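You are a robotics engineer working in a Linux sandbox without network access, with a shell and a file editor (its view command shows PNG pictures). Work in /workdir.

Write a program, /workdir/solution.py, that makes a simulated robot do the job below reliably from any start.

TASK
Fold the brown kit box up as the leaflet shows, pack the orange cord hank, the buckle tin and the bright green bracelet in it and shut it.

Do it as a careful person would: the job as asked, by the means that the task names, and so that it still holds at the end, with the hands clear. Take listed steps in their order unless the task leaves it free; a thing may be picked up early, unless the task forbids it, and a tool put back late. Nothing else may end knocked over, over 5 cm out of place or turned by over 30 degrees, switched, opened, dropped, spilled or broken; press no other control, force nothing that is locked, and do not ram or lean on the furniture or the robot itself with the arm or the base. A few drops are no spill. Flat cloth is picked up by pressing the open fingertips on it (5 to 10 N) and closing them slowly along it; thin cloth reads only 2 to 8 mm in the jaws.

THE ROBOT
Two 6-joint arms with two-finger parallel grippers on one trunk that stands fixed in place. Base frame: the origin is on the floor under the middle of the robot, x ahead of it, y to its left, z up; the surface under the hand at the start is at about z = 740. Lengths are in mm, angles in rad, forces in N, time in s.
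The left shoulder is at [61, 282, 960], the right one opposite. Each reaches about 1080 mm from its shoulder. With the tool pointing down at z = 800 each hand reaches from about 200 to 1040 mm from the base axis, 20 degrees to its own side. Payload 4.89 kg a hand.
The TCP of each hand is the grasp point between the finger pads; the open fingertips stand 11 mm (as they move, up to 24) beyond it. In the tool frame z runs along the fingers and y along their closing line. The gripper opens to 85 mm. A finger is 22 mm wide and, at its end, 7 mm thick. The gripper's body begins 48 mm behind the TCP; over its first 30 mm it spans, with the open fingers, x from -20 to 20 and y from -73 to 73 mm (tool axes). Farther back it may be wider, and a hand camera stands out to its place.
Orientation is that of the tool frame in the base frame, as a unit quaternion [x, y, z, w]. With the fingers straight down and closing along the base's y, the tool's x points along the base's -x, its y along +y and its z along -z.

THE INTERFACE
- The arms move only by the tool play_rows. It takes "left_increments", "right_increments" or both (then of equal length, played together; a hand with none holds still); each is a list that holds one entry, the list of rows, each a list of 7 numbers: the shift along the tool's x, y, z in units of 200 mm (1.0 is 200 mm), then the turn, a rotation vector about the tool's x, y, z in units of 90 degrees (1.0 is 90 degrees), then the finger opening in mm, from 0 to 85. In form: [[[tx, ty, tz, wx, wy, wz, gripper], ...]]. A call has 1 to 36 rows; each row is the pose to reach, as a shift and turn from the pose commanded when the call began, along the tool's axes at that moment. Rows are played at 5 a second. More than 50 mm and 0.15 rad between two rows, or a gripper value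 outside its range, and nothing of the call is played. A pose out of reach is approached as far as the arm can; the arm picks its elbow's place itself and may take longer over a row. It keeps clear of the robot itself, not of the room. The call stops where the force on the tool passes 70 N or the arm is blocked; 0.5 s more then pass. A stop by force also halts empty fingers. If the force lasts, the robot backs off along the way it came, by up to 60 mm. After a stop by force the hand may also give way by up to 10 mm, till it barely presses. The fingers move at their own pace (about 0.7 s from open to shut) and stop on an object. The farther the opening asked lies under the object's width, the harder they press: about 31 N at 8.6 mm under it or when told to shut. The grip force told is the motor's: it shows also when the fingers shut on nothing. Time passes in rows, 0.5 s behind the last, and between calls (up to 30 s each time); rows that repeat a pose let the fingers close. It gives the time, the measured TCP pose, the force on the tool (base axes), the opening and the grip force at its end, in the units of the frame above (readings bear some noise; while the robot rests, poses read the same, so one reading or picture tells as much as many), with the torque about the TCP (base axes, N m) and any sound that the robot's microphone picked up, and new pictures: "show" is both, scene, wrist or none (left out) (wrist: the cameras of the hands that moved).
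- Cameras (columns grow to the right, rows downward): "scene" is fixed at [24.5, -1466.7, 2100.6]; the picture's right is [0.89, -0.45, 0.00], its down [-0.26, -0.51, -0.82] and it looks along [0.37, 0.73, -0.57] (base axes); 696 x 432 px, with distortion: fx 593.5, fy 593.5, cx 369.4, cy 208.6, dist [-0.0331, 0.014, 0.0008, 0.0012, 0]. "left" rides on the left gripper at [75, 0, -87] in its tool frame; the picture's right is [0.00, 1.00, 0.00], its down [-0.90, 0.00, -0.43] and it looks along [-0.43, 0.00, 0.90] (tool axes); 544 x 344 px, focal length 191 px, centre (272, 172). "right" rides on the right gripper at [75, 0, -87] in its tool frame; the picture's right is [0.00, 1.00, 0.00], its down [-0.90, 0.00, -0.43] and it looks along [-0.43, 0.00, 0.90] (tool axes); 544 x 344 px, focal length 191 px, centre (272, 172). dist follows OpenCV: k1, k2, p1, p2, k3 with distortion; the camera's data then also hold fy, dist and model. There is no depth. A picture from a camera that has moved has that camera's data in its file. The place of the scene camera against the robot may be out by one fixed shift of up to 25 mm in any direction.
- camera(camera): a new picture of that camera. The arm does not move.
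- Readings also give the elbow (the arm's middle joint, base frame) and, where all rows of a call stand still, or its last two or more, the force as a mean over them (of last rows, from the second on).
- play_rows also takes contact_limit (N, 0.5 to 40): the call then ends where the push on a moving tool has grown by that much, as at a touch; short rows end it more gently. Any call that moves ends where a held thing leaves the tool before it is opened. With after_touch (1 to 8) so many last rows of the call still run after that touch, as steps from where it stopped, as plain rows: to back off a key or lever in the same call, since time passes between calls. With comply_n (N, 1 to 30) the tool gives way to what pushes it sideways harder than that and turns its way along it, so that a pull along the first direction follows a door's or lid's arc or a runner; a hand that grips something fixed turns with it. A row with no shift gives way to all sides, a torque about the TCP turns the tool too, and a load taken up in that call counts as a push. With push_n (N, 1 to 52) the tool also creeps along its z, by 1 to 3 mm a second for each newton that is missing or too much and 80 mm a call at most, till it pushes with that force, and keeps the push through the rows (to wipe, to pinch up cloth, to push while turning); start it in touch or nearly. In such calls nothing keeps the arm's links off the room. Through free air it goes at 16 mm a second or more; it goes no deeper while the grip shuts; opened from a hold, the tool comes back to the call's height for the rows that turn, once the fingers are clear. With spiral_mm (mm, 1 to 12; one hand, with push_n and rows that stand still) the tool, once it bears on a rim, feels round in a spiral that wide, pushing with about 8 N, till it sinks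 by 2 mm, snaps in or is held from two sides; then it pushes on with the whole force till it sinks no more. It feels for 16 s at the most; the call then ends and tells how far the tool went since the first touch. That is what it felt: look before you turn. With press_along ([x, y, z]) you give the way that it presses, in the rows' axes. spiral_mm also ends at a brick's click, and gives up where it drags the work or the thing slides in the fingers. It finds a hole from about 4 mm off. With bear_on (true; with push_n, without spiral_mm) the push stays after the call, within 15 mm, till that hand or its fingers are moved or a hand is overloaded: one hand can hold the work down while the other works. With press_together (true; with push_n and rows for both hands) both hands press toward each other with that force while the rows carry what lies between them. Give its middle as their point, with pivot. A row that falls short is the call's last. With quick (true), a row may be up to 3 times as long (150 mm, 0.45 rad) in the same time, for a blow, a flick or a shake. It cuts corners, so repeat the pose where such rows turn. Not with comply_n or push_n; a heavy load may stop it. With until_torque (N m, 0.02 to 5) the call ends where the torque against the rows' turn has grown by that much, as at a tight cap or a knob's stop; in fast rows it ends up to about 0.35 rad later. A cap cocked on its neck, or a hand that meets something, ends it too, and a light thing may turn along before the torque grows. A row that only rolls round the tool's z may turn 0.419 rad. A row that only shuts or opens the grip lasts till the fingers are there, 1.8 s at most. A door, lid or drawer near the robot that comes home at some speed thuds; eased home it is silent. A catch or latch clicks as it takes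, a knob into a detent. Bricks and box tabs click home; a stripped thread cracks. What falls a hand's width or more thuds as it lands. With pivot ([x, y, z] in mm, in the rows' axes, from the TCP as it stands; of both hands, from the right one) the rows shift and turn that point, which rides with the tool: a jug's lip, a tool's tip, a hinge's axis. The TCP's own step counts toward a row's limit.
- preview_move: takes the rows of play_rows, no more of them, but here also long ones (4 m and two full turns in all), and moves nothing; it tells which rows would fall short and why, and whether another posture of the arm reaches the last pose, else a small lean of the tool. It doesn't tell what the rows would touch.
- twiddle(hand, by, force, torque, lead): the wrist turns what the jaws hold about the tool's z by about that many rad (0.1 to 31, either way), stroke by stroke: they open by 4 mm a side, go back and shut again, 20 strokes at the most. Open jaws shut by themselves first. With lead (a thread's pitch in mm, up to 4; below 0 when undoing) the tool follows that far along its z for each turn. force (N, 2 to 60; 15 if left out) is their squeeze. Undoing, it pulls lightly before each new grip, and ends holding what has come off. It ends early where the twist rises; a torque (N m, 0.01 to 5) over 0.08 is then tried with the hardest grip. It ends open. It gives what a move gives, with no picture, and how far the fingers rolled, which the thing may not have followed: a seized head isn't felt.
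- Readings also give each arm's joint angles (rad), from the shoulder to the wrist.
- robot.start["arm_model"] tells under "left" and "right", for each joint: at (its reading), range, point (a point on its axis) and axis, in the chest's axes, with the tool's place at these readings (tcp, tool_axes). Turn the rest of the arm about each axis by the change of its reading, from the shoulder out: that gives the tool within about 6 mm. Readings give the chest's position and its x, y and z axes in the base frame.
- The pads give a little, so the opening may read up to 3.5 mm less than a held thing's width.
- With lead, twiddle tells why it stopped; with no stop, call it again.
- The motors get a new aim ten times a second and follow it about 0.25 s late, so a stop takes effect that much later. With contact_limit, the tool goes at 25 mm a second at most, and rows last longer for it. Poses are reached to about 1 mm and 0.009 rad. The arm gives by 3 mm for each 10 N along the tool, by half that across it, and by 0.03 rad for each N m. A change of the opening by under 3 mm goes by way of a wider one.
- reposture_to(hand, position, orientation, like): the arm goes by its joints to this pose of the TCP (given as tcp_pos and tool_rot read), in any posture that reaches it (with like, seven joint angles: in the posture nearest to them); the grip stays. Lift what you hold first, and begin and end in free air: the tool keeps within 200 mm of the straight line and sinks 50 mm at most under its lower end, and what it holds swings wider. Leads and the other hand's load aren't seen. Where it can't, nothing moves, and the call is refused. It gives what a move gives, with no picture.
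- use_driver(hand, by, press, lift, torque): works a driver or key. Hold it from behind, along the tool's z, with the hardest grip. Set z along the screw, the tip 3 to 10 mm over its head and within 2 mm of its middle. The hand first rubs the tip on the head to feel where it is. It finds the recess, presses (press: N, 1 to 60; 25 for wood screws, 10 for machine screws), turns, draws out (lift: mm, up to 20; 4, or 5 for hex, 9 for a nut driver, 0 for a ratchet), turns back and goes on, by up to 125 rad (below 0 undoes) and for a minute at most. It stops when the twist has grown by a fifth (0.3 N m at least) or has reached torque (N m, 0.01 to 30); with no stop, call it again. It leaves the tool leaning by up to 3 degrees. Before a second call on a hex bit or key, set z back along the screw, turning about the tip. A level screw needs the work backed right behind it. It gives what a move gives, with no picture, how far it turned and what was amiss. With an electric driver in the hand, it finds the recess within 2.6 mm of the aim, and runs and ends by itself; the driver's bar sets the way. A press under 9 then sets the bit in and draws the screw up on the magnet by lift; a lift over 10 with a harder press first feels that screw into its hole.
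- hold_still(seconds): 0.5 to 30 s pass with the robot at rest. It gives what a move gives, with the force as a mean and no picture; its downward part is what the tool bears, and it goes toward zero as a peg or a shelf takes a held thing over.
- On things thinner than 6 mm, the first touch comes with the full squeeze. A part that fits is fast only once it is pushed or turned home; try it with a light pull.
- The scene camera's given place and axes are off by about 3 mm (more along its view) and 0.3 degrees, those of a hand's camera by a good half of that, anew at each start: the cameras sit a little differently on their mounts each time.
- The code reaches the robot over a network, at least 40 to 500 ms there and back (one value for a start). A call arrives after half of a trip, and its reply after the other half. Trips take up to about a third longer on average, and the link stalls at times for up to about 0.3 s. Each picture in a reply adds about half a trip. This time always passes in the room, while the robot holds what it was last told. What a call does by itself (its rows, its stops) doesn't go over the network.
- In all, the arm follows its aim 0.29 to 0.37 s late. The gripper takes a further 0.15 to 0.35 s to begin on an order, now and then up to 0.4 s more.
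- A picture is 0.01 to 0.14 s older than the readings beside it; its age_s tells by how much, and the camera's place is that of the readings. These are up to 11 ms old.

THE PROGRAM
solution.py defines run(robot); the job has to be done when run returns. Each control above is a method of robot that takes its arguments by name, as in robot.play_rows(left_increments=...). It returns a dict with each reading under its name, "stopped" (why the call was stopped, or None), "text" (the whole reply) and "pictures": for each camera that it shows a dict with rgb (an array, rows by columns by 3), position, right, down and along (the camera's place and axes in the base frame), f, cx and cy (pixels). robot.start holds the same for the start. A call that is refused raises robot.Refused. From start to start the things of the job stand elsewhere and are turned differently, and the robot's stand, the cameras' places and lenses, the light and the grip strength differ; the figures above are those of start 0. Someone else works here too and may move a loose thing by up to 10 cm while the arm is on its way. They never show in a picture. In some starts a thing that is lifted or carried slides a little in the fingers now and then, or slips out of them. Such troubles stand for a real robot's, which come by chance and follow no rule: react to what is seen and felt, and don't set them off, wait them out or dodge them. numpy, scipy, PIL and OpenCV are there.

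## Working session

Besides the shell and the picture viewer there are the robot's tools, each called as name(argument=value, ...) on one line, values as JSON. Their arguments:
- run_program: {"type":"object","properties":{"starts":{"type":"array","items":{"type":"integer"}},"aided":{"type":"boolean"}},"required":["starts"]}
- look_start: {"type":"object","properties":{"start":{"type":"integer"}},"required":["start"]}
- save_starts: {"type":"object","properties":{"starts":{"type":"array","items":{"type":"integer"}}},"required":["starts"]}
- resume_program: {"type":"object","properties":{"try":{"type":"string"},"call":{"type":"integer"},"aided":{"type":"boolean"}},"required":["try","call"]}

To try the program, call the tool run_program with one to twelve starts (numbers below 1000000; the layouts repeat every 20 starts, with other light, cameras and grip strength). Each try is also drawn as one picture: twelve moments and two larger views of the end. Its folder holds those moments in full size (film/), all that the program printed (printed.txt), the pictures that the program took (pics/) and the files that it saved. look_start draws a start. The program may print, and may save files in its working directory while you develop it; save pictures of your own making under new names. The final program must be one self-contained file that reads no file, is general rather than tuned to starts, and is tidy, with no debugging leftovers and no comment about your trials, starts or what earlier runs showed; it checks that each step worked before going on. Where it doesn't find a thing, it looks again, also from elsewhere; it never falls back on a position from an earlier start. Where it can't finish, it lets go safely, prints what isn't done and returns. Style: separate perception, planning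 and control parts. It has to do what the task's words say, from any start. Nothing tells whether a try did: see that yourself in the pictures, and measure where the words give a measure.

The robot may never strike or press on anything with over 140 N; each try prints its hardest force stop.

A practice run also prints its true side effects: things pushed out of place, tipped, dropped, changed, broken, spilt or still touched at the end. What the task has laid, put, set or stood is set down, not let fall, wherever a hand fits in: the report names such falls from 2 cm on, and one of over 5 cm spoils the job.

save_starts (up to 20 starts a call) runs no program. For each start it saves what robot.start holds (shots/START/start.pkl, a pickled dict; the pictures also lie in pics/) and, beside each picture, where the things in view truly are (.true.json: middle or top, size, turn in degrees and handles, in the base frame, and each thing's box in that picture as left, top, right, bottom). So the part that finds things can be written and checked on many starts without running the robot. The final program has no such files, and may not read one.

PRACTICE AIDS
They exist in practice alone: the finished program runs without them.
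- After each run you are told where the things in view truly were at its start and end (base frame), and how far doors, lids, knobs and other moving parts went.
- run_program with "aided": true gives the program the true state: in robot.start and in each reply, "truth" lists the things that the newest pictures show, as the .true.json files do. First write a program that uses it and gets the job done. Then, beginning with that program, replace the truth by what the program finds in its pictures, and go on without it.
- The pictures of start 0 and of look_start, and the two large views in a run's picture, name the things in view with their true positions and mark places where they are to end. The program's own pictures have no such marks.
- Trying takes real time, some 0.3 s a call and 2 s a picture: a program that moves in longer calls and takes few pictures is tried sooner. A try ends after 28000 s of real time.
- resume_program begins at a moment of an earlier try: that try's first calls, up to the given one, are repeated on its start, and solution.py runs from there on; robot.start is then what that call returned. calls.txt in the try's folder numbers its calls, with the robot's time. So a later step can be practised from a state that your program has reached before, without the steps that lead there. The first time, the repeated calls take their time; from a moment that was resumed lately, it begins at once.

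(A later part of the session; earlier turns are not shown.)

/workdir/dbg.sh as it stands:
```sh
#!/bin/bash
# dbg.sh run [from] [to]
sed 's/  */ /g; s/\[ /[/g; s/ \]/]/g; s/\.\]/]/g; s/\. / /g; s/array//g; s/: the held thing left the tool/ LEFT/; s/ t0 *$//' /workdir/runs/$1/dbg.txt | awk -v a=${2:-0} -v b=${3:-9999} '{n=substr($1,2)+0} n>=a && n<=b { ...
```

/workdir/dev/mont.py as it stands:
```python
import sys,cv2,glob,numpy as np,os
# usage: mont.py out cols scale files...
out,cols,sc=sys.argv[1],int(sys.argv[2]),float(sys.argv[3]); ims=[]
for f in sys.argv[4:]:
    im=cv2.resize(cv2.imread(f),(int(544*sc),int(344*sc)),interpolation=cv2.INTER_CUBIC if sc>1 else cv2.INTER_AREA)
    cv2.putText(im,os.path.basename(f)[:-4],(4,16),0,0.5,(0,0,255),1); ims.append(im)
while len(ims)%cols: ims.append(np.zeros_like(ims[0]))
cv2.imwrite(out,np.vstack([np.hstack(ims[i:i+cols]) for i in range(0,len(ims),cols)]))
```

```bash
cd /workdir && cat src/s0_geometry.py src/s1_perception.py
```

```text
"""Folds the kit box, packs the hank, the tin and the bracelet in it and shuts it.

The parts, in order: geometry, perception, planning, control, and the job's steps.
Lengths are in mm, angles in degrees, forces in N.
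"""
import itertools
import re
from collections import namedtuple

import cv2
import numpy as np
from scipy.spatial.transform import Rotation as Rot


class Setback(Exception):
    """A step that did not work and could not be put right."""


# ======================================================================================
# Geometry: the hands, the box and the things
# ======================================================================================

HANDS = ('left', 'right')
SIDE = {'left': 1, 'right': -1}
OTHER = {'left': 'right', 'right': 'left'}
UP = np.array([0.0, 0.0, 1.0])
TIP = 24.0              # shut fingertips beyond the TCP
HALF_X = 11.0           # half the width of a finger
HALF_Y = 7.0            # half the thickness of the shut fingertips
CAMERA = np.array([75.0, 0.0, -87.0])
CARD = 3.0              # thickness of the card
RIM = 50.0              # height of the rolled front wall
NEAR, FAR = -1, 1
FRONT, BACK = -1, 1

Kind = namedtuple('Kind', 'length width height')
KINDS = {'bracelet': Kind(70.0, 64.0, 18.0), 'tin': Kind(50.0, 50.0, 19.0), 'hank': Kind(104.0, 29.0, 20.0)}
Thing = namedtuple('Thing', 'name centre heading')      # centre: on what it lies on; heading: of its length
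Panel = namedtuple('Panel', 'parent hinge out outline')


def cosd(a):
    return np.cos(np.radians(a))


def sind(a):
    return np.sin(np.radians(a))


def wrap(a, period=360.0):
    return (a + period / 2) % period - period / 2


def towards(heading):
    return np.array([cosd(heading), sind(heading), 0.0])


def heading_of(way):
    return np.degrees(np.arctan2(way[1], way[0]))


def rotation(axis, angle):
    """The matrix that turns about a unit axis."""
    x, y, z = axis
    cross = np.array([[0, -z, y], [z, 0, -x], [-y, x, 0]])
    return np.eye(3) + sind(angle) * cross + (1 - cosd(angle)) * cross @ cross


def tool_axes(heading, lean=0.0, sway=0.0):
    """A tool pointing down with its camera toward `heading`; its top leans toward the
    camera by `lean` and to the camera's left by `sway`."""
    ahead, left = towards(heading), towards(heading + 90)
    upright = np.column_stack([ahead, -left, -UP])
    return Rot.from_rotvec(np.radians(lean * left - sway * ahead)).as_matrix() @ upright


def tip_reach(opening):
    """How far the fingertips stand beyond the TCP: they draw back on their links as they open."""
    link, shut = 57.15, -5.4
    sine = sind(shut) + opening / 2 / link
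    return TIP - link * (cosd(shut) - np.sqrt(1 - sine * sine))


class Pose:
    """A TCP position and tool axes in the base frame, with a finger opening."""

    def __init__(self, p, R, grip=0.0):
        self.p, self.R, self.grip = np.array(p, float), R, float(grip)

    @staticmethod
    def at_tip(tip, R, grip=0.0):
        """The pose that has the middle between the fingertips at `tip`."""
        return Pose(tip - tip_reach(grip) * R[:, 2], R, grip)

    @property
    def tip(self):
        return self.p + TIP * self.R[:, 2]

    def moved(self, shift):
        return Pose(self.p + shift, self.R, self.grip)

    def gripping(self, grip):
        return Pose(self.p, self.R, grip)


def side_name(su):
    return 'near side' if su == NEAR else 'far side'


def wing_name(su):
    return 'near wing' if su == NEAR else 'far wing'


def ear_name(su, sv):
    return ('near' if su == NEAR else 'far') + (' front ear' if sv == FRONT else ' back ear')


def blank_panels():
    """The flat blank in the box's frame, parents first: each panel's crease (a point on it and
    the heading in which the panel leaves it) and its outline."""
    def whole(*half):
        return [*half, *[(-u, v) for u, v in reversed(half)]]

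    panels = {
        'base': Panel(None, (0, 0), 0, whole((86.5, -76.5), (86.5, 76.5))),
        'front wall': Panel('base', (0, -76.5), 270, whole((87.5, -76.5), (87.5, -123.5))),
        'wall top': Panel('front wall', (0, -123.5), 270, whole((87.5, -123.5), (87.5, -130.3))),
        'inner wall': Panel('wall top', (0, -130.3), 270, whole(
            (83.5, -130.3), (81, -175), (63, -175), (63, -178), (32, -178), (32, -175))),
        'back wall': Panel('base', (0, 76.5), 90, whole((86, 76.5), (86, 123.7))),
        'lid': Panel('back wall', (0, 123.7), 90, whole((82, 123.7), (82, 266.6))),
        'flap': Panel('lid', (0, 266.6), 90, whole((77.5, 266.6), (66, 306))),
    }
    for su in (NEAR, FAR):
        def sided(*outline):
            return [(su * u, v) for u, v in outline]

        out = 90 - 90 * su
        panels[side_name(su)] = Panel('base', (su * 86.5, 0), out, sided(
            (86.5, -73.3), (133.5, -73.3), (133.5, 73.3), (86.5, 73.3)))
        panels[ear_name(su, FRONT)] = Panel(side_name(su), (su * 110, -73.3), 270, sided(
            (89.5, -73.3), (131.5, -73.3), (131.5, -113), (121, -132.5), (89.5, -132.5)))
        panels[ear_name(su, BACK)] = Panel(side_name(su), (su * 110, 73.3), 90, sided(
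            (89.5, 73.3), (131.5, 73.3), (131.5, 109), (121, 127.5), (89.5, 127.5)))
        panels[wing_name(su)] = Panel('lid', (su * 82, 200), out, sided(
            (82, 131), (93.7, 133.3), (105, 145), (113.7, 158), (120.7, 172), (121, 246), (82, 261)))
    return panels


PANELS = blank_panels()


class Box:
    """Where the box is and how far each panel is folded. Its frame has the origin on the table
    under the middle of the base, u away from the robot, v from the front wall to the lid, z up."""

    def __init__(self, origin, heading, folds=None):
        self.origin, self.heading = np.array(origin, float), wrap(heading)
        self.folds = {name: 0.0 for name in PANELS} | (folds or {})
        self.flip = 1 if self.heading > 0 else -1
        self.axes = np.column_stack([towards(heading - 90 * self.flip), towards(heading), UP])
        self.front_hand, self.back_hand = HANDS[::-self.flip]

    def folded(self, folds):
        return Box(self.origin, self.heading, self.folds | folds)

    def point(self, u, v, z=0.0):
        return self.origin + self.axes @ [u, v, z]

    def way(self, u, v, z=0.0):
        return self.axes @ [u, v, z]

    def local(self, p):
        return (np.asarray(p) - self.origin) @ self.axes

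    def tool(self, heading, lean=0.0, sway=0.0):
        return tool_axes(heading_of(self.axes @ towards(heading)), lean, sway * self.flip)

    def frames(self):
        """For each panel, the turn and shift that take its flat middle plane to the base frame."""
        frames = {}
        for name, panel in PANELS.items():
            R, shift = frames[panel.parent] if panel.parent else (self.axes, self.point(0, 0, CARD / 2))
            turn, hinge = rotation(towards(panel.out - 90), self.folds[name]), np.array([*panel.hinge, 0.0])
            frames[name] = R @ turn, shift + R @ (hinge - turn @ hinge)
        return frames

    def faces(self):
        """The outlines of both faces of every panel."""
        return [np.array(PANELS[name].outline) @ R[:, :2].T + shift + z * R[:, 2]
                for name, (R, shift) in self.frames().items() for z in (-CARD / 2, CARD / 2)]


# ======================================================================================
# Perception: the table, the box and the things, from the hand cameras
# ======================================================================================

MAP_STEP = 2.0
MAP_X, MAP_Y = np.arange(400, 1250, MAP_STEP), np.arange(-750, 750, MAP_STEP)


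def log_colours(picture):
    return np.log(cv2.GaussianBlur(picture['rgb'].astype(np.float32), (0, 0), 0.5) + 12)


def table_tint(picture):
    """The table's colour in this camera: what is clearly bluer than the black gripper."""
    logs = log_colours(picture)
    warmth = logs[..., 0] - logs[..., 2]
    return np.median(logs[warmth <= max(np.median(warmth[-12:]) - 0.2, warmth.min())], axis=0)


def sample(image, pixels, outside=np.nan):
    """Values of `image` at an array of pixel places."""
    pixels = pixels.astype(np.float32)
    return cv2.remap(image.astype(np.float32), pixels[..., 0], pixels[..., 1], cv2.INTER_LINEAR,
                     borderMode=cv2.BORDER_CONSTANT, borderValue=outside)


def disc(radius):
    return cv2.getStructuringElement(cv2.MORPH_ELLIPSE, (2 * radius + 1,) * 2)


class View:
    """A hand camera's picture, its colours told against the table's."""

    def __init__(self, picture, hand, tint, mount):
        self.hand, self.mount = hand, mount
        self.position, self.f = np.array(picture['position'], float), picture['f']
        self.axes = np.array([picture['right'], picture['down'], picture['along']], float)
        self.centre = np.array([picture['cx'], picture['cy']]) - 0.5
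        logs = log_colours(picture) - tint
        self.warmth = logs[..., 0] - logs[..., 2]
        self.green = logs[..., 1] - (logs[..., 0] + logs[..., 2]) / 2
        self.light = logs.mean(2)
        self.contrast = np.exp(logs[..., 0]) - np.exp(logs[..., 2] + 0.36)
        self.table = (self.warmth < 0.17) & (np.abs(self.green) < 0.12)
        self.card = (self.warmth > 0.63) & (self.warmth < 1.25) & (np.abs(self.green - 0.04) < 0.09)
        dark = (self.light < -0.55) & (np.abs(self.warmth - 0.35) < 0.17) & (self.green < 0.09)
        self.hidden = cv2.dilate(cv2.morphologyEx(dark.astype(np.uint8), cv2.MORPH_OPEN, disc(2)), disc(3)) > 0
        self.evidence = np.where(self.card, 1.0, np.where(self.hidden, 0.0, -1.0)).astype(np.float32)

    def project(self, points):
        """Pixel places of points; `mount` is the camera's small shift and turn on its bracket."""
        local = (points - self.position) @ self.axes.T - self.mount[:3]
        local = local + np.cross(local, np.radians(self.mount[3:]))
        return self.centre + self.f * local[..., :2] / np.maximum(local[..., 2:], 10.0)

    def from_above(self, image, xs, ys, z, outside=0.0):
        """`image` laid out on the level plane at height `z`; rows go with x, columns with y."""
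        x, y = np.meshgrid(xs, ys, indexing='ij')
        return sample(image, self.project(np.dstack([x, y, np.full_like(x, z)])), outside)

    def silhouette(self, faces):
        mask = np.zeros(self.card.shape, np.uint8)
        corners = np.round(self.project(np.vstack(faces)) * 8).astype(np.int32)
        for polygon in np.split(corners, np.cumsum([len(face) for face in faces])[:-1]):
            cv2.fillPoly(mask, [polygon], 1, shift=3)
        return mask


def outline_samples(panel, spacing=4.0):
    """Points along a panel's outline (flat), the way it runs there, and which are off its crease."""
    points, ways = [], []
    corners = np.array([(u, v, 0.0) for u, v in panel.outline])
    for a, b in zip(corners, np.roll(corners, -1, axis=0)):
        length = np.linalg.norm(b - a)
        for part in np.arange(2.5, length - 2.0, spacing) / length:
            points.append(a + part * (b - a))
            ways.append((b - a) / length)
    return np.array(points), np.array(ways), (np.array(points) - [*panel.hinge, 0]) @ towards(panel.out) > 1


SAMPLES = {name: outline_samples(panel) for name, panel in PANELS.items()}


def edge_points(box):
    """The outline samples of all panels in the base frame, as [face, sample], and their ways."""
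    points, ways = [], []
    for name, (R, shift) in box.frames().items():
        flat, way, _ = SAMPLES[name]
        points.append([flat @ R.T + shift + z * R[:, 2] for z in (-CARD / 2, CARD / 2)])
        ways.append(way @ R.T)
    return np.concatenate(points, axis=1), np.vstack(ways)


def across(view, points, ways):
    """Pixel places of points on an edge, and the unit normals to the edge in the picture."""
    pixels = view.project(points)
    run = view.project(points + ways) - pixels
    return pixels, run[..., ::-1] * [1, -1] / np.maximum(np.linalg.norm(run, axis=-1, keepdims=True), 1e-6)


def agreement(views, box):
    """Card pixels within the box's silhouette, less those that show something else."""
    faces = box.faces()
    return sum(float(view.evidence[view.silhouette(faces) > 0].sum()) for view in views)


def varied(box, loose, change):
    """The box with its x, y, heading and `loose` folds changed by these amounts."""
    folds = {name: box.folds[name] + angle for name, angle in zip(loose, change[3:])}
    return Box(box.origin + [*change[:2], 0], box.heading + change[2], box.folds | folds)


def climb(views, box, loose=(), steps=(32, 16, 8, 4, 2)):
    """Moves and folds the model, step by step, for as long as it covers the card better."""
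    best = agreement(views, box)
    ways = np.diag([1.0, 1.0, 0.4] + [2.0] * len(loose))
    for step in steps:
        better = True
        while better:
            better = False
            for change in (*(step * ways), *(-step * ways)):
                trial = varied(box, loose, change)
                score = agreement(views, trial)
                if score > best + 2:
                    box, best, better = trial, score, True
    return best, box


def likeliest(views, boxes, steps=(24, 10, 4, 2)):
    """Of these guesses, the one that covers the card best once it is moved into place."""
    return max((climb(views, box, steps=steps) for box in boxes), key=lambda pair: pair[0])[1]


Matches = namedtuple('Matches', 'face index normal seen expected')


def match_edges(view, box, span):
    """Pairs points of the model's silhouette with the edge of the card within `span` pixels."""
    points, ways = edge_points(box)
    pixels, normals = across(view, points, ways)
    mask = view.silhouette(box.faces())
    normal = np.vstack([normals[0], -normals[0]])
    index = np.tile(np.arange(len(ways)), 2)
    face = (np.sum((pixels[1] - pixels[0])[index] * normal, axis=1) > 0).astype(int)
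    pixel = pixels[face, index]

    def profile(image, offsets):
        return sample(image, pixel[:, None] + np.multiply.outer(offsets, normal).swapaxes(0, 1))

    cover = profile(mask, np.array([-4, -2, 2, 3.5, 5.5]))
    offsets = np.arange(-span - 3, span + 3.1, 0.5)
    keep = (cover[:, :2] > 0.9).all(1) & (cover[:, 2:] < 0.1).all(1) & (profile(view.hidden, offsets) == 0).all(1)
    if not keep.any():
        return Matches(face[keep], index[keep], normal[keep], pixel[keep], 0)
    face, index, normal, pixel = face[keep], index[keep], normal[keep], pixel[keep]
    windows = np.lib.stride_tricks.sliding_window_view
    warmth, contrast = (windows(profile(image, offsets), 13, axis=1) for image in (view.warmth, view.contrast))
    inside, outside = warmth[..., :5].mean(2), warmth[..., -5:].mean(2)
    fits = (inside > 0.62) & (outside < 0.6) & (inside - outside > 0.13)
    sharp = np.minimum(warmth[..., 3:6].mean(2), 0.8) - warmth[..., 7:10].mean(2)
    best = np.argmax(np.where(fits, sharp, -1), axis=1)
    rows = np.arange(len(best))
    step = contrast[rows, best]
    high, low = step[:, :4].mean(1, keepdims=True), step[:, -4:].mean(1, keepdims=True)
    share = np.clip((step[:, 3:10] - low) / np.maximum(high - low, 0.02), 0, 1)
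    offset = offsets[best + 6] + 0.5 * share.sum(1) - 1.75
    found = fits[rows, best]
    return Matches(face[found], index[found], normal[found], (pixel + offset[:, None] * normal)[found], len(best))


def fit_edges(views, box, loose=(), calibrate=False):
    """Fits the box's place and `loose` folds to the card's edges, and with `calibrate` also the
    cameras' mounts. Returns the box and the share of its visible outline that was found."""
    mounts = list({view.hand: view.mount for view in views}.values()) if calibrate else []
    spread = np.array([5.0, 5.0, 2.0] + [6.0] * len(loose) + [1.5, 1.5, 1.5, 0.15, 0.15, 0.15] * len(mounts))
    change = np.concatenate([np.zeros(3 + len(loose)), *mounts])

    def misses(change):
        for mount, values in zip(mounts, change[3 + len(loose):].reshape(-1, 6)):
            mount[:] = values
        points = edge_points(varied(box, loose, change))[0]
        return np.concatenate([np.sum((view.project(points[m.face, m.index]) - m.seen) * m.normal, axis=1)
                               for view, m in zip(views, matches)])

    for span in (6, 3, 2):
        matches = [match_edges(view, varied(box, loose, change), span) for view in views]
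        for _ in range(4):
            slopes = np.column_stack([misses(change + 0.01 * way) for way in np.eye(len(change))])
            miss = misses(change)
            slopes = (slopes - miss[:, None]) / 0.01
            weighted = slopes.T / (1 + (3 * miss / span) ** 2)
            change = change - np.linalg.solve(weighted @ slopes + np.diag(spread ** -2),
                                              weighted @ miss + change / spread ** 2)
    found = np.sum(np.abs(misses(change)) < 1.2) / max(60, sum(m.expected for m in matches))
    return varied(box, loose, change), found


def search_box(views, table, former=None):
    """The box's rough place: the model is tried in all headings on the largest patch of card
    over the table. A box that was seen before keeps its folds, and roughly its heading."""
    card = sum(view.from_above(view.card, MAP_X, MAP_Y, table.z) for view in views) > 0.5
    count, _, stats, centres = cv2.connectedComponentsWithStats((card & table.top).astype(np.uint8))
    if count < 2:
        return None
    column, row = centres[1 + np.argmax(stats[1:, cv2.CC_STAT_AREA])]
    middle = np.array([MAP_X[int(row)], MAP_Y[int(column)], table.z])
    headings, folds = (former.heading + np.arange(-30, 31, 15), former.folds) if former else (range(5, 360, 15), {})
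    trials = [Box(middle - 50 * towards(heading), heading, folds) for heading in headings]
    return likeliest(views, sorted(trials, key=lambda box: -agreement(views, box))[:6])


def locate_box(views, box, loose=()):
    """The box's place and `loose` folds, from a guess; also the share of its outline found.
    A raised back wall and lid sag with time, so they are always fitted anew."""
    free = [*loose, *(name for name in ('back wall', 'lid') if box.folds['back wall'] > 10 and name not in loose)]
    fitted, found = fit_edges(views, box, free)
    if found < 0.75:
        fitted = climb(views, box)[1]
    for name in loose:
        expected = box.folds[name]
        angle = max(np.arange(0.0, 100.0, 6.0), key=lambda angle: (
            agreement(views, fitted.folded({name: angle})) - 1.5 * abs(angle - expected)))
        if abs(angle - fitted.folds[name]) > 9:
            fitted = fitted.folded({name: angle})
    if free and found < 0.75:
        fitted = climb(views, fitted, free, steps=(4, 2))[1]
    return fit_edges(views, fitted, free)


def fold_by_outline(views, box, name, angles):
    """Of `angles`, the fold at which the panel's cut edges lie on the clearest edges in the
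    pictures. This also tells panels that stand in front of other card."""
    flat, way, cut = SAMPLES[name]
    scores = []
    for angle in angles:
        R, shift = box.folded({name: angle}).frames()[name]
        steps = []
        for view in views:
            pixels, normals = across(view, flat[cut] @ R.T + shift, way[cut] @ R.T)
            line = pixels[:, None] + np.multiply.outer(np.arange(-3, 3.1), normals).swapaxes(0, 1)
            step = np.ptp(sample(view.light, line), axis=1) + np.ptp(sample(view.warmth, line), axis=1)
            steps += list(np.minimum(step, 0.5)[(sample(view.hidden, line) == 0).all(1)])
        scores.append(sum(steps) / (len(steps) + 8))
    return angles[int(np.argmax(scores))]


class Table:
    """The table top: its height, its extent, and the foot of whatever large stands on it."""

    def __init__(self, views, z):
        def seen(images):
            return np.max([view.from_above(image, MAP_X, MAP_Y, z) for view, image in zip(views, images)], 0) > 0.5

        self.z = z
        bare = cv2.morphologyEx(seen(view.table for view in views).astype(np.uint8), cv2.MORPH_OPEN, disc(3))
        count, labels, stats, _ = cv2.connectedComponentsWithStats(bare)
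        cells = cv2.findNonZero(np.isin(labels, 1 + np.nonzero(stats[1:, cv2.CC_STAT_AREA] > 2500)[0]).astype(np.uint8))
        if cells is None:
            raise Setback('the table is not to be seen')
        self.top = cv2.fillConvexPoly(np.zeros_like(bare), cv2.convexHull(cells), 1) > 0
        self.inset = MAP_STEP * cv2.distanceTransform(np.pad(self.top, 1).astype(np.uint8), cv2.DIST_L2, 3)[1:-1, 1:-1]
        rows, columns = np.nonzero(self.top)
        self.near_edge = MAP_X[rows.min()]
        self.left_end = MAP_Y[columns[MAP_X[rows] < 900].max()]
        pale = seen((view.warmth > 0.2) & (view.warmth < 0.6) & (view.light > -0.1) for view in views)
        pale = cv2.morphologyEx((pale & (self.inset > 10) & (bare == 0)).astype(np.uint8), cv2.MORPH_CLOSE, disc(3))
        rows, columns = np.nonzero(cv2.morphologyEx(pale, cv2.MORPH_OPEN, np.ones((5, 35), np.uint8))[::4, ::4])
        self.clutter = np.column_stack([MAP_X[4 * rows], MAP_Y[4 * columns], np.full(len(rows), z)])

    def margin(self, p):
        """How far a point lies within the table's edge."""
        return self.inset[np.abs(MAP_X - p[0]).argmin(), np.abs(MAP_Y - p[1]).argmin()]


def thing_mask(view, name):
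    """The pixels that have this thing's colour."""
    if name == 'tin':
        return (view.warmth > 0.25) & (view.warmth < 0.63) & (view.green < 0.36) & ~view.hidden
    if name == 'hank':
        return (view.warmth > 1.15) & (view.green < 0.02)
    return (view.green > 0.29) & (view.warmth < 0.6)


def find_thing(view, name, z, near=None, within=160.0):
    """The thing as this picture shows it, whole and lying at height `z`, or None."""
    kind, step = KINDS[name], 2.0 if near is None else 1.0
    xs, ys = (MAP_X, MAP_Y) if near is None else (np.arange(c - within, c + within, step) for c in near[:2])
    level = z + kind.height * (0.8 if name == 'tin' else 0.55)
    mask = (view.from_above(thing_mask(view, name), xs, ys, level) > 0.5).astype(np.uint8)
    ground = view.from_above(view.table | view.card, xs, ys, level)
    hidden = view.from_above(view.hidden, xs, ys, level, outside=1.0)
    mask = cv2.morphologyEx(mask, cv2.MORPH_CLOSE, disc(int(3 / step)))
    if name == 'tin':
        mask = cv2.morphologyEx(mask, cv2.MORPH_OPEN, disc(int(8 / step)))
    found = []
    for contour in cv2.findContours(mask, cv2.RETR_EXTERNAL, cv2.CHAIN_APPROX_NONE)[0]:
        if len(contour) * step < 100:
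            continue
        body = cv2.fillConvexPoly(np.zeros_like(mask), cv2.convexHull(contour), 1)
        rows, columns = np.nonzero(body)
        points = np.column_stack([xs[rows], ys[columns]])
        ways = np.linalg.eigh(np.cov(points.T))[1][:, ::-1]
        length, width = np.ptp(points @ ways, axis=0)
        ring = (cv2.dilate(body, disc(int(11 / step))) > cv2.dilate(body, disc(int(5 / step))))
        odd = abs(length - kind.length) + abs(width - kind.width)
        if odd < 28 and length > 0.85 * kind.length and ground[ring].mean() > 0.6 and hidden[ring].mean() < 0.15:
            found.append((odd, Thing(name, np.array([*points.mean(0), z]), heading_of(ways[:, 0]))))
    return min(found, key=lambda pair: pair[0])[1] if found else None


class Eyes:
    """Takes pictures, and keeps what is known of each hand camera."""

    def __init__(self, robot):
        self.robot = robot
        self.tints = {}
        self.mounts = {hand: np.zeros(6) for hand in HANDS}

    def view(self, hand):
        picture = self.robot.camera(camera=hand)['pictures'][hand]
        if hand not in self.tints:
            self.tints[hand] = table_tint(picture)
        return View(picture, hand, self.tints[hand], self.mounts[hand])

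    def views(self, hands=HANDS):
        return [self.view(hand) for hand in hands]
```

```bash
cd /workdir && cat src/s2_planning.py; cat src/z_debug.py src/x_trace.py
```

```text
# ======================================================================================
# Planning: where to work, how to grasp, and the fingers' paths
# ======================================================================================

GIVE = 0.45             # how far the arm yields, mm per N
GRIP_HEIGHT = 4.5       # of the fingertips over what a gripped thing lies on
PLACES = {'bracelet': (35.0, -10.0), 'tin': (-42.0, -10.0), 'hank': (0.0, 46.0)}      # in the box, in packing order
WORK_AREAS = ((175, -190, 315), (40, -330, 350))    # half width, least and greatest v that the hands need
BLANK_AREA = (140, -185, 312)
LID_SPAN = 70.0         # the opening with which the fingers straddle the lid and the back wall

# A panel that is folded on its own: where along its crease it is caught and where pressed over,
# how far over (card springs back), at what radius, and the angles between which it should then rest.
Fold = namedtuple('Fold', 'name caught pressed over radius least rest')
SIDES = [Fold(side_name(su), 30, 40, 152, 36, 80, 90) for su in (NEAR, FAR)]
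LID_FOLDS = [*(Fold(wing_name(su), 205, 220, 160, 30, 85, 94) for su in (NEAR, FAR)),
             Fold('flap', 0, 0, 105, 30, 45, 60)]
# The front wall, its top and the inner wall, as they may be found after rolling them.
FRONT_LOCKED, FRONT_LOOSE = (90, 90, 90), [(50, 50, 40), (26, 32, 1), (0, 0, 0)]
# The back wall, the lid and the flap, as they may be found while the box is being shut.
FLAP_IN, FLAP_OUT = [(89, 82, 95), (88, 76, 100)], [(90, 72, 55), (88, 80, 55), (87, 66, 60)]
LID_SHUT, LID_SPRUNG = [(87, 93, 88)], [(51, 52, 65), (45, 21, 57)]
Grasp = namedtuple('Grasp', 'hand pose heading lean sway')


class Reach:
    """Tells which poses an arm can take without stretching out or meeting the wall that
    stands behind the table's left end."""
    ELBOW, FOREARM_END = 3, 4

    def __init__(self, start, table):
        self.model, self.table = start['arm_model'], table
        self.chest, self.chest_axes = np.array(start['chest position']), np.array(start['chest axes']).T

    def chain(self, hand, angles):
        """The TCP, the tool's axes, and the joints' points and axes at these joint angles."""
        model, R, shift, points, axes = self.model[hand], self.chest_axes, self.chest, [], []
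        for point, axis, at, angle in zip(model['point'], model['axis'], model['at'], angles):
            points.append(R @ point + shift)
            axes.append(R @ axis)
            turn = rotation(axes[-1], np.degrees(angle - at))
            R, shift = turn @ R, turn @ (shift - points[-1]) + points[-1]
        return R @ model['tcp'] + shift, R @ np.transpose(model['tool_axes']), np.array(points), np.array(axes)

    def allows(self, hand, pose):
        angles, limits = np.array(self.model[hand]['at']), np.array(self.model[hand]['range'])
        limits[self.ELBOW, 0], limits[-1] = 0.3, (-np.inf, np.inf)
        worst = np.inf
        for _ in range(60):
            p, R, points, axes = self.chain(hand, angles)
            error = np.concatenate([(pose.p - p) / 300, Rot.from_matrix(pose.R @ R.T).as_rotvec()])
            size = np.linalg.norm(error)
            if size < 2e-3:
                return abs(wrap(np.degrees(angles[-1]))) < 160 and points[self.FOREARM_END, 1] < self.table.left_end - 30
            if size > 0.99 * worst:
                break
            worst, slopes = size, np.vstack([np.cross(axes, p - points).T / 300, axes.T])
            step = slopes.T @ np.linalg.solve(slopes @ slopes.T + 1e-3 * np.eye(6), error)
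            angles = np.clip(angles + step * min(1, 0.4 / np.abs(step).max()), *limits.T)
        return False

    def first(self, hand, poses):
        """The first of these poses that the arm can take, else the last."""
        return next((pose for pose in poses if self.allows(hand, pose)), poses[-1])


def viewpoint(target, height, heading=180.0, lean=0.0, sway=0.0):
    """Shut fingers, with the camera `height` over `target` and seeing it clear of them."""
    R = tool_axes(heading, lean, sway)
    sight = R @ [-sind(8), 0, cosd(8)]
    return Pose(target + sight * height / sight[2] - R @ CAMERA, R)


def overview(hand, table_z):
    return Pose.at_tip(np.array([600, 230 * SIDE[hand], table_z + 430]), tool_axes(180, 15))


def work_place(table, box):
    """Where both arms reach all round the box: across the robot's front, close to it."""
    origin = [max(678, table.near_edge + 66), min(0, table.left_end - 535), table.z]
    return Box(origin, 90 * box.flip, box.folds)


def slide_steps(box, goal, count=16):
    return [Box(box.origin + (goal.origin - box.origin) * part, box.heading + wrap(goal.heading - box.heading) * part)
            for part in np.linspace(0, 1, count + 1)]


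def slide_route(box, home):
    """Home by way of a place nearer the robot: friction lets the blank turn only while it travels."""
    nearer = Box(home.point(-30, 0), home.heading)
    return slide_steps(box, nearer) + slide_steps(nearer, home, 6)[1:]


def in_the_way(centre, radius, box, home):
    """Whether a thing here would be met by the hands at work, or by the blank as it slides home."""
    def meets(place, half_width, least, greatest):
        u, v, _ = place.local(centre)
        return np.hypot(max(abs(u) - half_width, 0), max(least - v, v - greatest, 0)) < radius

    return (any(meets(home, *area) for area in WORK_AREAS)
            or any(meets(place, *BLANK_AREA) for place in slide_steps(box, home, 6)))


def obstacles(table, box, things):
    """Points that the gripper has to keep clear of."""
    points = [edge_points(box)[0][0], *(table.clutter + UP * z for z in (10, 50, 90))]
    for thing in things:
        kind = KINDS[thing.name]
        points.append([thing.centre + UP * kind.height + towards(thing.heading) * kind.length / 2 * cosd(a)
                       + towards(thing.heading + 90) * kind.width / 2 * sind(a) for a in range(0, 360, 20)])
    return np.vstack(points)


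def intrusion(pose, points):
    """How deep the deepest of these points lies in the gripper or its camera; below 0 if none does."""
    x, y, z = ((points - pose.p) @ pose.R).T
    depth = tip_reach(pose.grip) - z
    half_x = np.interp(depth, [44, 45, 87, 88], [HALF_X, 20, 20, 40])
    half_y = np.minimum(pose.grip / 2 + np.interp(depth, [0, 37, 50, 87], [HALF_Y, 14, 32, 62]), 75)
    body = np.min([depth, half_x - np.abs(x), half_y - np.abs(y)], axis=0)
    camera = np.min([CAMERA[2] + 18 - z, 28 - np.abs(x - CAMERA[0]), 28 - np.abs(y)], axis=0)
    return max(body.max(), camera.max())


def gripping_pose(name, centre, heading, lean, sway, opening):
    """The tool around a thing that lies at `centre`, its fingers as low as they may go."""
    kind, R = KINDS[name], tool_axes(heading, lean, sway)
    low = max(GRIP_HEIGHT, 2 + HALF_X * abs(R[2, 0]) + (opening / 2 + 2) * abs(R[2, 1]))
    tip = centre + UP * kind.height / 2 + R[:, 2] * (low - kind.height / 2) / R[2, 2]
    return Pose(tip - tip_reach(kind.width) * R[:, 2], R, opening)


def hovering(pose):
    """Drawn back from a grasp and wide open, so that the camera sees the thing whole."""
    return pose.moved(-65 * pose.R[:, 2]).gripping(85)


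def plan_grasp(thing, reach, points):
    """The most upright grasp that an arm reaches and that leaves room round the gripper."""
    kind = KINDS[thing.name]
    if thing.name == 'hank':
        headings = [(thing.heading + end + off, abs(off)) for end in (0, 180) for off in (0, -15, 15, -30, 30)]
    else:
        headings = [(heading, 0) for heading in range(0, 360, 15)]
    options = sorted(
        (abs(lean) + 0.5 * max(lean, 0) + 2.5 * abs(sway) + 0.7 * off + 0.02 * abs(wrap(heading - 180)), heading, lean, sway)
        for (heading, off), lean, sway in itertools.product(headings, range(-40, 41, 10), (0, -8, 8, -16, 16)))
    hand = 'left' if thing.centre[1] > 0 else 'right'
    across_it = kind.width if thing.name == 'hank' else kind.length
    for spare, room in ((22, 8), (10, 0), (8, -6)):
        for _, heading, lean, sway in options:
            pose = gripping_pose(thing.name, thing.centre, heading, lean, sway, min(85, across_it + spare))
            if intrusion(pose, points) < -room and reach.allows(hand, pose) and reach.allows(hand, hovering(pose)):
                return Grasp(hand, pose, heading, lean, sway)
    raise Setback(f'the {thing.name} lies where no hand can take it')


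def parking_spot(thing, grasp, reach, table, box, home, others):
    """The nearest free place that is out of the way and from which the thing is taken up upright."""
    radius = KINDS[thing.name].length / 2
    spots = [np.array([x, y * SIDE[grasp.hand], table.z]) for x in range(640, 980, 20) for y in range(120, 520, 20)]
    for gap, spot in itertools.product((45, 20), sorted(spots, key=lambda spot: np.linalg.norm(spot - thing.centre))):
        clear = (table.margin(spot) > radius + gap and not in_the_way(spot, radius + gap / 3, box, home)
                 and np.all(np.linalg.norm(table.clutter - spot, axis=1) > radius + gap + 20)
                 and all(np.linalg.norm(other.centre - spot) > radius + gap + KINDS[other.name].length / 2 for other in others))
        if clear and all(reach.allows(grasp.hand, hovering(gripping_pose(thing.name, spot + shift, *turn, 0)))
                         for shift, turn in ((0, grasp[2:]), ([15, 15, 0], (180, 0, 0)))):
            return spot
    raise Setback(f'there is no free place for the {thing.name}')


def carry_route(box, start, end):
    """Points for a carried thing's underside: low over the table, round the raised lid on its far
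    side, and over the walls."""
    over, low, outside = RIM + 8, 30.0, 200.0
    (u0, v0, _), (u1, v1, _) = box.local(start), box.local(end)
    lifted = box.point(u0, v0, over if abs(u0) < 160 and -140 < v0 < 240 else low)
    if v0 < -140:
        return [lifted, box.point(u1, -140, low), box.point(u1, -140, over), box.point(u1, v1, over)]
    if abs(u0) < 90 and abs(v0) < 75:
        return [lifted, box.point(u1, v1, over)]
    height = lifted[2] - box.origin[2]
    round_lid = [box.point(outside, v0, height), box.point(outside, 65, height)] if v0 > 65 else []
    return [lifted, *round_lid, box.point(155, 0, height), box.point(155, 0, over), box.point(u1, v1, over)]


def lies_packed(box, thing):
    """Whether the thing lies within the walls and clear of where the wings and the flap come down."""
    kind, (u, v, _), turn = KINDS[thing.name], box.local(thing.centre), thing.heading - box.heading
    half_u = np.hypot(kind.length * sind(turn), kind.width * cosd(turn)) / 2
    half_v = np.hypot(kind.length * cosd(turn), kind.width * sind(turn)) / 2
    return abs(u) + half_u < 77 and -53 < v - half_v and v + half_v < 77


def pressing(pose, force):
    return pose.moved(-UP * GIVE * force)


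def holder(box, hand, v, z=CARD, lean=35.0, sway=0.0):
    """Shut fingers that lean away from the other hand, their lower edge on the box's middle line."""
    toward = 1 if hand == box.front_hand else -1
    R = box.tool(90 * toward, -lean, sway * toward)
    return Pose.at_tip(box.point(0, v, z) + HALF_X * R[:, 0] + UP * HALF_Y * abs(R[2, 1]), R)


def pusher(box, v, z, lean):
    """The front hand's shut fingers, their leading edge at (v, z)."""
    R = box.tool(90, -lean)
    return Pose.at_tip(box.point(0, v, z) - HALF_X * R[:, 0], R)


def straddle(box, first, second):
    """Open fingers on the box's middle line with their tips at two points (v, z), the lesser v first."""
    first, second = np.array(first, float), np.array(second, float)
    R = box.tool(180, 0, heading_of(second - first))
    return Pose.at_tip(box.point(0, *(first + second) / 2), R, np.linalg.norm(second - first))


class Crease:
    """A crease whose panel lay flat, worked at one place `along` it; `length` is the card beyond it."""

    def __init__(self, box, name, along=0.0, length=None):
        panel = PANELS[name]
        self.box, self.heading, self.out = box, panel.out, box.axes @ towards(panel.out)
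        self.hinge = box.point(*((panel.hinge[0], along) if panel.hinge[0] else panel.hinge), CARD / 2)
        self.length = length or np.max((np.array(panel.outline) - panel.hinge) @ towards(panel.out)[:2])

    def point(self, radius, angle, off=CARD / 2):
        """A point `radius` along the panel folded by `angle`, `off` outside its middle plane."""
        return (self.hinge + self.out * (radius * cosd(angle) + off * sind(angle))
                + UP * (radius * sind(angle) - off * cosd(angle)))

    def finger(self, contact, lean=0.0):
        """Shut fingers, camera outward, with their leading edge at `contact`."""
        R = self.box.tool(self.heading, lean)
        return Pose.at_tip(contact + HALF_X * R[:, 0], R)

    def lifting(self, bite, below, angles):
        """The fingers, pushed `bite` into the cut edge, take it round the crease."""
        return [self.finger(self.point(self.length - bite, angle) - UP * below) for angle in angles]

    def pushing_over(self, start, over, radius):
        """The fingers get under a panel that rests at `start` and press it over to `over`."""
        if start < 45:
            path = [self.finger(self.point(self.length + 8, 0, -3))]
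            for angle in np.linspace(start, 72, 5):
                contact = self.point(self.length, angle) - UP * (self.length * sind(72) - 0.62 * radius)
                path.append(self.finger(np.maximum(contact, [-np.inf, -np.inf, self.box.origin[2] + 4])))
        else:
            path = [self.finger(self.point(radius + 6, 30))]
        return path + [self.finger(self.point(np.interp(angle, [90, 130], [0.65 * radius, radius]), angle))
                       for angle in (90, *np.linspace(105, over, 7))]

    def letting_up(self, over, radius):
        path = [self.finger(self.point(radius, angle)) for angle in np.linspace(over, min(over, 110), 4)]
        clear = self.finger(self.point(radius + 5, 45, CARD))
        return path + [clear, clear.moved(UP * 60)]


def ear_sweep(box, su, sv):
    """The shut fingers come from outside and swing an ear in, round its upright crease."""
    outward = 15 if su == FAR else 22
    path = []
    for angle in (-55, *np.linspace(-45, 85, 10)):
        radius, z = np.interp(angle, [-45, 20], [38, 40]), np.interp(angle, [40, 100], [12, 24])
        off = CARD / 2 + HALF_X * abs(sind(angle)) + HALF_Y * abs(cosd(angle))
        tip = box.point(su * (87 - radius * sind(angle) + off * cosd(angle)),
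                        sv * (73.3 + radius * cosd(angle) + off * sind(angle)), z)
        path.append(Pose.at_tip(tip, box.tool(90 * sv, 0, -su * sv * np.interp(angle, [40, 85], [outward, 0]))))
    return path


def ear_pinch(box, su, sv, gap):
    """Two paths: the fingers open astride the side wall, then squeeze the ear toward it to `gap`."""
    def inner_pad(u, v, z, opening):
        return Pose.at_tip(box.point(su * (u + opening / 2), sv * v, z), box.tool(90 * sv), opening)

    astride = [inner_pad(48, 89, 24, opening) for opening in (20, 40, 62, 62, 62)]
    astride += [inner_pad(50, 70, 30, 62), inner_pad(52, 48, 30, 62)]
    squeeze = [inner_pad(np.interp(opening, [gap, 35, 62], [87.5 - gap, 56, 52]), 48, 26, opening)
               for opening in (50, 35, 22, gap)]
    return astride, squeeze


def front_states(box, *states):
    return [box.folded(dict(zip(('front wall', 'wall top', 'inner wall'), state))) for state in states]


def rolling_paths(box):
    """Three paths. The upper of the open fingers lands far out on the inner wall and keeps to that
    spot, as it would curl if it had to slide: it draws the front wall up, then rolls the inner wall
    in while the lower finger keeps the wall upright. Last they squeeze the two together, rising."""
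    def on_inner_wall(angle):
        return np.array([-69.7, 48.5]) + 36 * towards(90 - angle)[:2] + CARD / 2 * towards(180 - angle)[:2]

    draw = [straddle(box, upper - 47 * towards(44)[:2], upper) for upper in ((-185, 48), (-139, 53), (-113, 69), (-84, 74.5))]
    draw.append(straddle(box, (-88, 33), (-56, 67.5)))
    roll = [straddle(box, (-79.5, 26), (-38.5, 55)),
            *(straddle(box, (-79, z), on_inner_wall(angle)) for z, angle in ((23, 105), (22, 122), (19, 140))),
            straddle(box, (-78.5, 15), (-48.5, 15))]
    squeeze = [straddle(box, (-78, z), (-78 + max(opening, 10), z)).gripping(opening)
               for opening, z in ((24, 14), (18, 15), (12, 17), (0, 20), (0, 23), (0, 26))]
    return draw, roll, squeeze


def on_lid(back_wall, lid, radius, off=CARD / 2):
    """The (v, z) of a point `radius` along the lid's outside, at these folds."""
    slope = back_wall + lid
    return ([76.5, CARD / 2] + 47.2 * towards(back_wall)[:2] + radius * towards(slope)[:2] + off * towards(slope - 90)[:2])


def lid_end(box):
    return on_lid(box.folds['back wall'], box.folds['lid'], 142.9, 0)


def flap_pinch(box, back_wall, opening, out=0.0):
    """The fingers round the standing flap, with the back wall folded this far."""
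    R = box.tool(180, 0, back_wall / 2)
    return Pose.at_tip(box.point(0, *on_lid(back_wall, box.folds['lid'], 142.9, 0)) - (13 + out) * R[:, 2], R, opening)


def lid_bending_paths(box):
    """Two paths: from behind, the shut fingers push the back wall upright and bend the lid
    forward; then they let it spring back."""
    crease = Crease(box, 'back wall')
    push = [crease.finger(box.point(0, 280, 200)), crease.finger(box.point(0, 262, 75), 15),
            crease.finger(box.point(0, 232, 70), 32)]
    push += [crease.finger(crease.point(168, angle), np.interp(angle, [55, 88], [35, 15])) for angle in np.linspace(30, 88, 8)]
    push += [crease.finger(box.point(0, *on_lid(90, lid, 115)), 15) for lid in (15, 30, 46)]
    return push, [crease.finger(box.point(0, v, z), 15) for v, z in ((70, 160), (150, 150), (235, 130), (235, 230))]


def lid_approach(box):
    """The open fingers come from behind: the upper one for the lid, the lower for the back wall."""
    return [straddle(box, (v, z), np.array([v, z]) + LID_SPAN * towards(-slant)[:2]) for v, z, slant in (
        (245, 230, 0), (240, 110, 15), (195, 74, 38), (150, 80, 48), (115, 89, 52), (85, 93, 56))]


def lid_straddle(box, lid, lower=(76.5, 38.0)):
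    """One finger keeps the back wall upright while the other bends the lid to this angle."""
    to_hinge = on_lid(90, lid, 0) - lower
    ahead = to_hinge @ towards(90 + lid)[:2]
    return straddle(box, on_lid(90, lid, np.sqrt(ahead ** 2 + LID_SPAN ** 2 - to_hinge @ to_hinge) - ahead), lower)


def lid_states(box, *states):
    return [box.folded(dict(zip(('back wall', 'lid', 'flap'), state))) for state in states]


def flap_sweep(box):
    """From the foot of the front wall, the shut fingers rise before the flap's tip and take it in
    over the rim. They sink with it as it swings, since it would bind if it had to slide on them."""
    return [pusher(box, -86, 44, 25), *(pusher(box, v, z, 15) for v, z in (
        (-98, 58), (-98, 67), (-89, 66), (-78, 60), (-68, 57.5), (-60, 57)))]




# ---- DEV ONLY ----
import time as _time, traceback as _tb, pickle as _pk
np.set_printoptions(precision=1, suppress=True, linewidth=200)
class D:
    T = {}; now = {}; n = 0; log = []; clock = 0; pics = 0
_NAMES = {'hank': 'orange cord hank', 'tin': 'buckle tin', 'bracelet': 'bright green bracelet'}
_out = open('dbg.txt', 'w')
def _p(*a): print(f'#{D.n} {D.clock:.0f}s', *a, file=_out, flush=True)
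def _sh(k): return ''.join(w[0] for w in k.split()) if len(k.split()) > 1 else k
def _ang(): return ' '.join(f"{_sh(k)}={t['now']:.0f}" for k, t in sorted(D.now.items()) if 'now' in t and abs(t['now']) > 2)
class _Robot:
    def __init__(self, robot): self._r = robot; self.start = robot.start; self.Refused = robot.Refused
    def __getattr__(self, k):
        def call(**a):
            o = getattr(self._r, k)(**a); D.n += 1; D.clock = o.get('clock', D.clock)
            if o.get('truth'):
                D.now = {t['name'].replace('brown kit box ', '').replace('brown kit box', 'box'): t for t in o['truth']}; D.T.update(D.now)
            if k == 'camera': D.log.append(dict(n=D.n, cam=a['camera'], truth=D.now if o.get('truth') else None))
            head = ' '.join(l for l in o['text'].split('clock:')[0].strip().split('\n') if 'joints allow' not in l) if k == 'play_rows' else ''
            tail = [l for l in o['text'].split('\n') if 'heard' in l]
            st = o.get('stopped') or ''
            if head or tail or (st and 'as was asked' not in st): _p('>>', head[:150], *tail, st.split(';')[0][11:120])
            return o
        return call
def _wrap(cls, name, after):
    f = getattr(cls, name)
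    def g(self, *a, **k):
        try: r = f(self, *a, **k)
        except Setback as e:
            if not hasattr(e, 'told'): e.told = 1; _p('!!', name, e)
            raise
        after(self, r, *a, **k); return r
    setattr(cls, name, g)
_lb = locate_box
def locate_box(views, box, loose=()):
    b, q = _lb(views, box, loose); s = ''
    D.log.append(dict(n=D.n, fit=[v.hand for v in views], guess=(box.origin, box.heading, box.folds), got=(b.origin, b.heading, b.folds), loose=loose, mounts={v.hand: v.mount.copy() for v in views}))
    if 'box' in D.now:
        t = D.now['box']; s = f"err{(b.axes.T @ (b.origin - t['centre']))[:2]} {wrap(b.heading - 90 - t['yaw']):.1f} t{t['tilt']}"
    _p('box', ''.join(v.hand[0] for v in views), b.origin[:2], f'{b.heading:.1f} q{q:.2f}', s, *[f'{_sh(k)}:{b.folds[k]:.0f}' for k in loose], '|' + _ang() if loose else '')
    return b, q
_fo = fold_by_outline
def fold_by_outline(views, box, name, angles):
    a = _fo(views, box, name, angles); _p('ear', _sh(name), a, '|', _ang()); return a
_ft = find_thing
def find_thing(view, name, z, near=None, **k):
    t = _ft(view, name, z, near, **k); tr = D.now.get(_NAMES[name])
    if near is not None or t is None:
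        _p('thing', name, view.hand[0], None if t is None else t.centre[:2], '' if not tr else f"true {tr['centre']} tilt{tr['tilt']}" if t is None else f"err{t.centre[:2] - tr['centre'][:2]} z{tr['centre'][2]:.0f} tilt{tr['tilt']}" + (f" {wrap(t.heading - tr['yaw'], 180):.0f}" if name == 'hank' else ''))
    return t
_wrap(Job, 'survey', lambda j, r: _p('table', j.table.near_edge, j.table.left_end, len(j.table.clutter), {n: t.centre[:2] for n, t in j.things.items()}))
_wrap(Job, 'pick', lambda j, r, name: _p('picked', name, r.hand, np.round(r[2:]), 'w', j.arms.width(r.hand)))
_wrap(Job, 'feel_table', lambda j, r: _p('felt %.2f' % j.table_z))
_wrap(Job, 'calibrate', lambda j, r: _p('calib', j.box.origin, '%.2f' % j.box.heading, *[np.round(m * [1, 1, 1, 10, 10, 10], 1) for m in j.eyes.mounts.values()]))
for _n in ('fold', 'fold_ear', 'lift_front', 'roll_front', 'bend_back', 'tuck', 'press_lid', 'put', 'set_down', 'carry'): _wrap(Job, _n, lambda j, r, *a, **k: None)
D.trace = None
def _traced(name, cam):
    f = getattr(Job, name)
    def g(self, *a, **k):
        D.trace = (self, cam); _p('--', name)
        try: return f(self, *a, **k)
        finally: D.trace = None
    setattr(Job, name, g)
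_play = Arms.play
def _tplay(self, paths, **k):
    r = _play(self, paths, **k)
    if D.trace:
        j, cam = D.trace; b = j.box; last = self.last; s = ''
        for h in HANDS:
            m = self.measured(h)
            if h in paths or np.linalg.norm(self.force(h)) > 1.5: s += f" {'F' if h == b.front_hand else 'B'}{'*' if h in paths else ''}{b.local(m.p + tip_reach(self.width(h)) * m.R[:, 2])[1:]} f{(b.axes.T @ self.force(h))[1:]} w{self.width(h):.1f}"
        if cam and min(self.aim[h].tip[2] for h in paths) < 840:
            self.robot.camera(camera=getattr(b, cam)); t = D.now.get('box')
            s += ' | ' + ' '.join(f"{_sh(k)}={t['now']:.0f}" for k, t in sorted(D.now.items()) if k in D.show) + (f" box{b.local(t['centre'])[:2]} t{t['tilt']}" if t else '')
        _p(s)
    return r
Arms.play = _tplay
D.show = ('front wall', 'wall top', 'inner wall', 'back wall', 'lid', 'lid flap')
_run = run
def run(robot):
    try: _run(_Robot(robot))
    except Exception: print(_tb.format_exc()[-1500:])
    _pk.dump(D.log, open('log.pkl', 'wb')); _p('end', _ang(), 'cpu %.0f' % _time.process_time())

_traced('roll_front', None); _traced('tuck', None); _traced('press_lid', None)
```

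```bash
cd /workdir && ./dbg.sh 047_start19 285 | head -70; ls runs/047_start19/pics | tail -20; cat dev/show.py dev/pic.py
```

```text
#285  box lr [681.8 -7.1] 89.9 q0.94 err[0.8 -0.1] -0.1
#288  thing bracelet r [715.7 -16.1] err[2.7 -1.1] z752 tilt0
#288  thing tin r [636.8 -14.9] err[-0.2 0.1] z752 tilt0
#288  thing hank r [684.7 39.8] err[1.7 -0.2] z753 tilt0 1
#288  -- tuck
#289  B*[242.7 216.2] f[-0.6 -0.2] w0.0
#290  B*[240.8 219.9] f[0.6 -0.9] w0.0
#291  F*[-61.8 116.8] f[0.2 1] w0.0
#293  box lr [681.5 -7.6] 89.9 q0.88 err[0.5 -0.6] -0.1
#294  B[241.3 220] f[-0.7 1.3] w0.0 F*[-62.3 70.5] f[-0.2 -0.2] w0.0
#295  F*[-63.9 55.6] f[-1.7 29] w0.0
#296  F*[-64.2 55.7] f[1.4 28.3] w0.0
#297  box l [681.6 -7.4] 89.9 q0.95 err[0.6 -0.4] -0.1
#298  B*[280.6 231.4] f[-0.3 -0.3] w70.7 F[-64.6 55.7] f[2.4 29] w0.0
#299  B*[222 55] f[-0.3 0.2] w70.7 F[-64.6 55.7] f[2.1 29.1] w0.0
#300  B*[104.1 66.5] f[1.3 0.2] w70.7 F[-64.7 55.7] f[1.2 29] w0.0
#301  B*[56 59.4] f[2.4 0.6] w70.7 F[-65.2 55.7] f[-0.3 28.1] w0.0
#302  B[55.5 58.9] f[0.4 2] w70.9 F*[-104.5 27.7] f[-0 0.7] w0.0
#303  B[55.8 58.8] f[1.5 0] w70.8 F*[-86.6 25.4] f[-3.4 1.9] w0.0
#304  B*[45.2 56.6] f[4.4 0.5] w70.8 F[-87.2 25] f[-4.1 0.6] w0.0
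#305  B[45.2 58.9] f[2.5 5.4] w70.8 F*[-71.7 53.6] f[-2.5 0.1] w0.0
#306  B*[43.1 54.3] f[1.9 4.3] w70.8 F[-71.7 53.9] f[-2.5 0.3] w0.0
#307  B[43 53.7] f[2.6 3.4] w70.8 F*[-74.9 53.2] f[-2 -0.2] w0.0
#308  B*[42.3 52.6] f[2.5 5.8] w71.6 F[-74.9 52.7] f[-3 -0.4] w0.0
#309  >> row 4 (left hand) LEFT
#311  B[43.2 48.7] f[0.6 2.1] w70.2 F*[-109.8 58.7] f[-0 0.1] w0.0
#312  -- press_lid
#313  F*[-36.9 87.8] f[0.6 -0.5] w0.0
#315  F*[-38.1 51.2] f[-0 -0] w0.0
#324  box lr [680.8 -13.3] 89.8 q0.95 err[0.8 -0.3] -0.2
#325  -- press_lid
#326  F*[-40.2 89.2] f[-0.8 1] w0.0
#328  F*[-38.8 52] f[-0 -0.1] w0.0
#338  box lr [680.9 -13.7] 89.8 q0.96 err[0.9 -0.7] -0.2
#339  -- press_lid
#340  F*[-37.6 88.8] f[-0 -0.5] w0.0
#342  F*[-38.3 51] f[-0.1 0] w0.0
#352  box lr [681.1 -13.7] 89.9 q0.95 err[1.1 -0.6] -0.1
#354  end wt=94 cpu 18
374_left.json
374_left.png
375_right.json
375_right.png
387_left.json
387_left.png
388_right.json
388_right.png
389_left.json
389_left.png
390_right.json
390_right.png
402_left.json
402_left.png
403_right.json
403_right.png
404_left.json
404_left.png
405_right.json
405_right.png
exec(open('/workdir/dev/ev.py').read())
# show.py which k run:n[:i] ...
which,k=sys.argv[1],int(sys.argv[2]); ims=[]
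for a in sys.argv[3:]:
    run,n,*i=a.split(':'); c=[c for c in cases(run) if c['n']==int(n)][0]; pics,vs=views_of(c); i=int(i[0]) if i else 0
    b=c[which if which!='raw' else 'got']; im=overlay(pics[i],vs[i],b,k) if which!='raw' else cv2.resize(pics[i]['rgb'][...,::-1],None,fx=k,fy=k,interpolation=cv2.INTER_CUBIC)
    im=crop(im,vs[i],b,k); cv2.putText(im,a,(4,16),0,.5,(0,0,255),1); ims.append(im)
if len(ims)%2: ims.append(ims[0]*0)
cv2.imwrite('/workdir/tmp/m.png',np.vstack([np.hstack(ims[i:i+2]) for i in range(0,len(ims),2)]))
import sys,pickle,glob,os
# pic.py cols scale run:n ...   (first picture at or after call n)
out=[]
for a in sys.argv[3:]:
    run,n=a.split(':'); L=[e for e in pickle.load(open(f'/workdir/runs/{run}/log.pkl','rb')) if 'cam' in e]
    fs=sorted(f for f in glob.glob(f'/workdir/runs/{run}/pics/*.png') if '/000_' not in f); assert len(fs)==len(L),(len(fs),len(L))
    out.append(next(f for e,f in zip(L,fs) if e['n']>=int(n)))
print(out); os.system(f'python3 /workdir/dev/mont.py /workdir/tmp/m.png {sys.argv[1]} {sys.argv[2]} '+' '.join(out))
```

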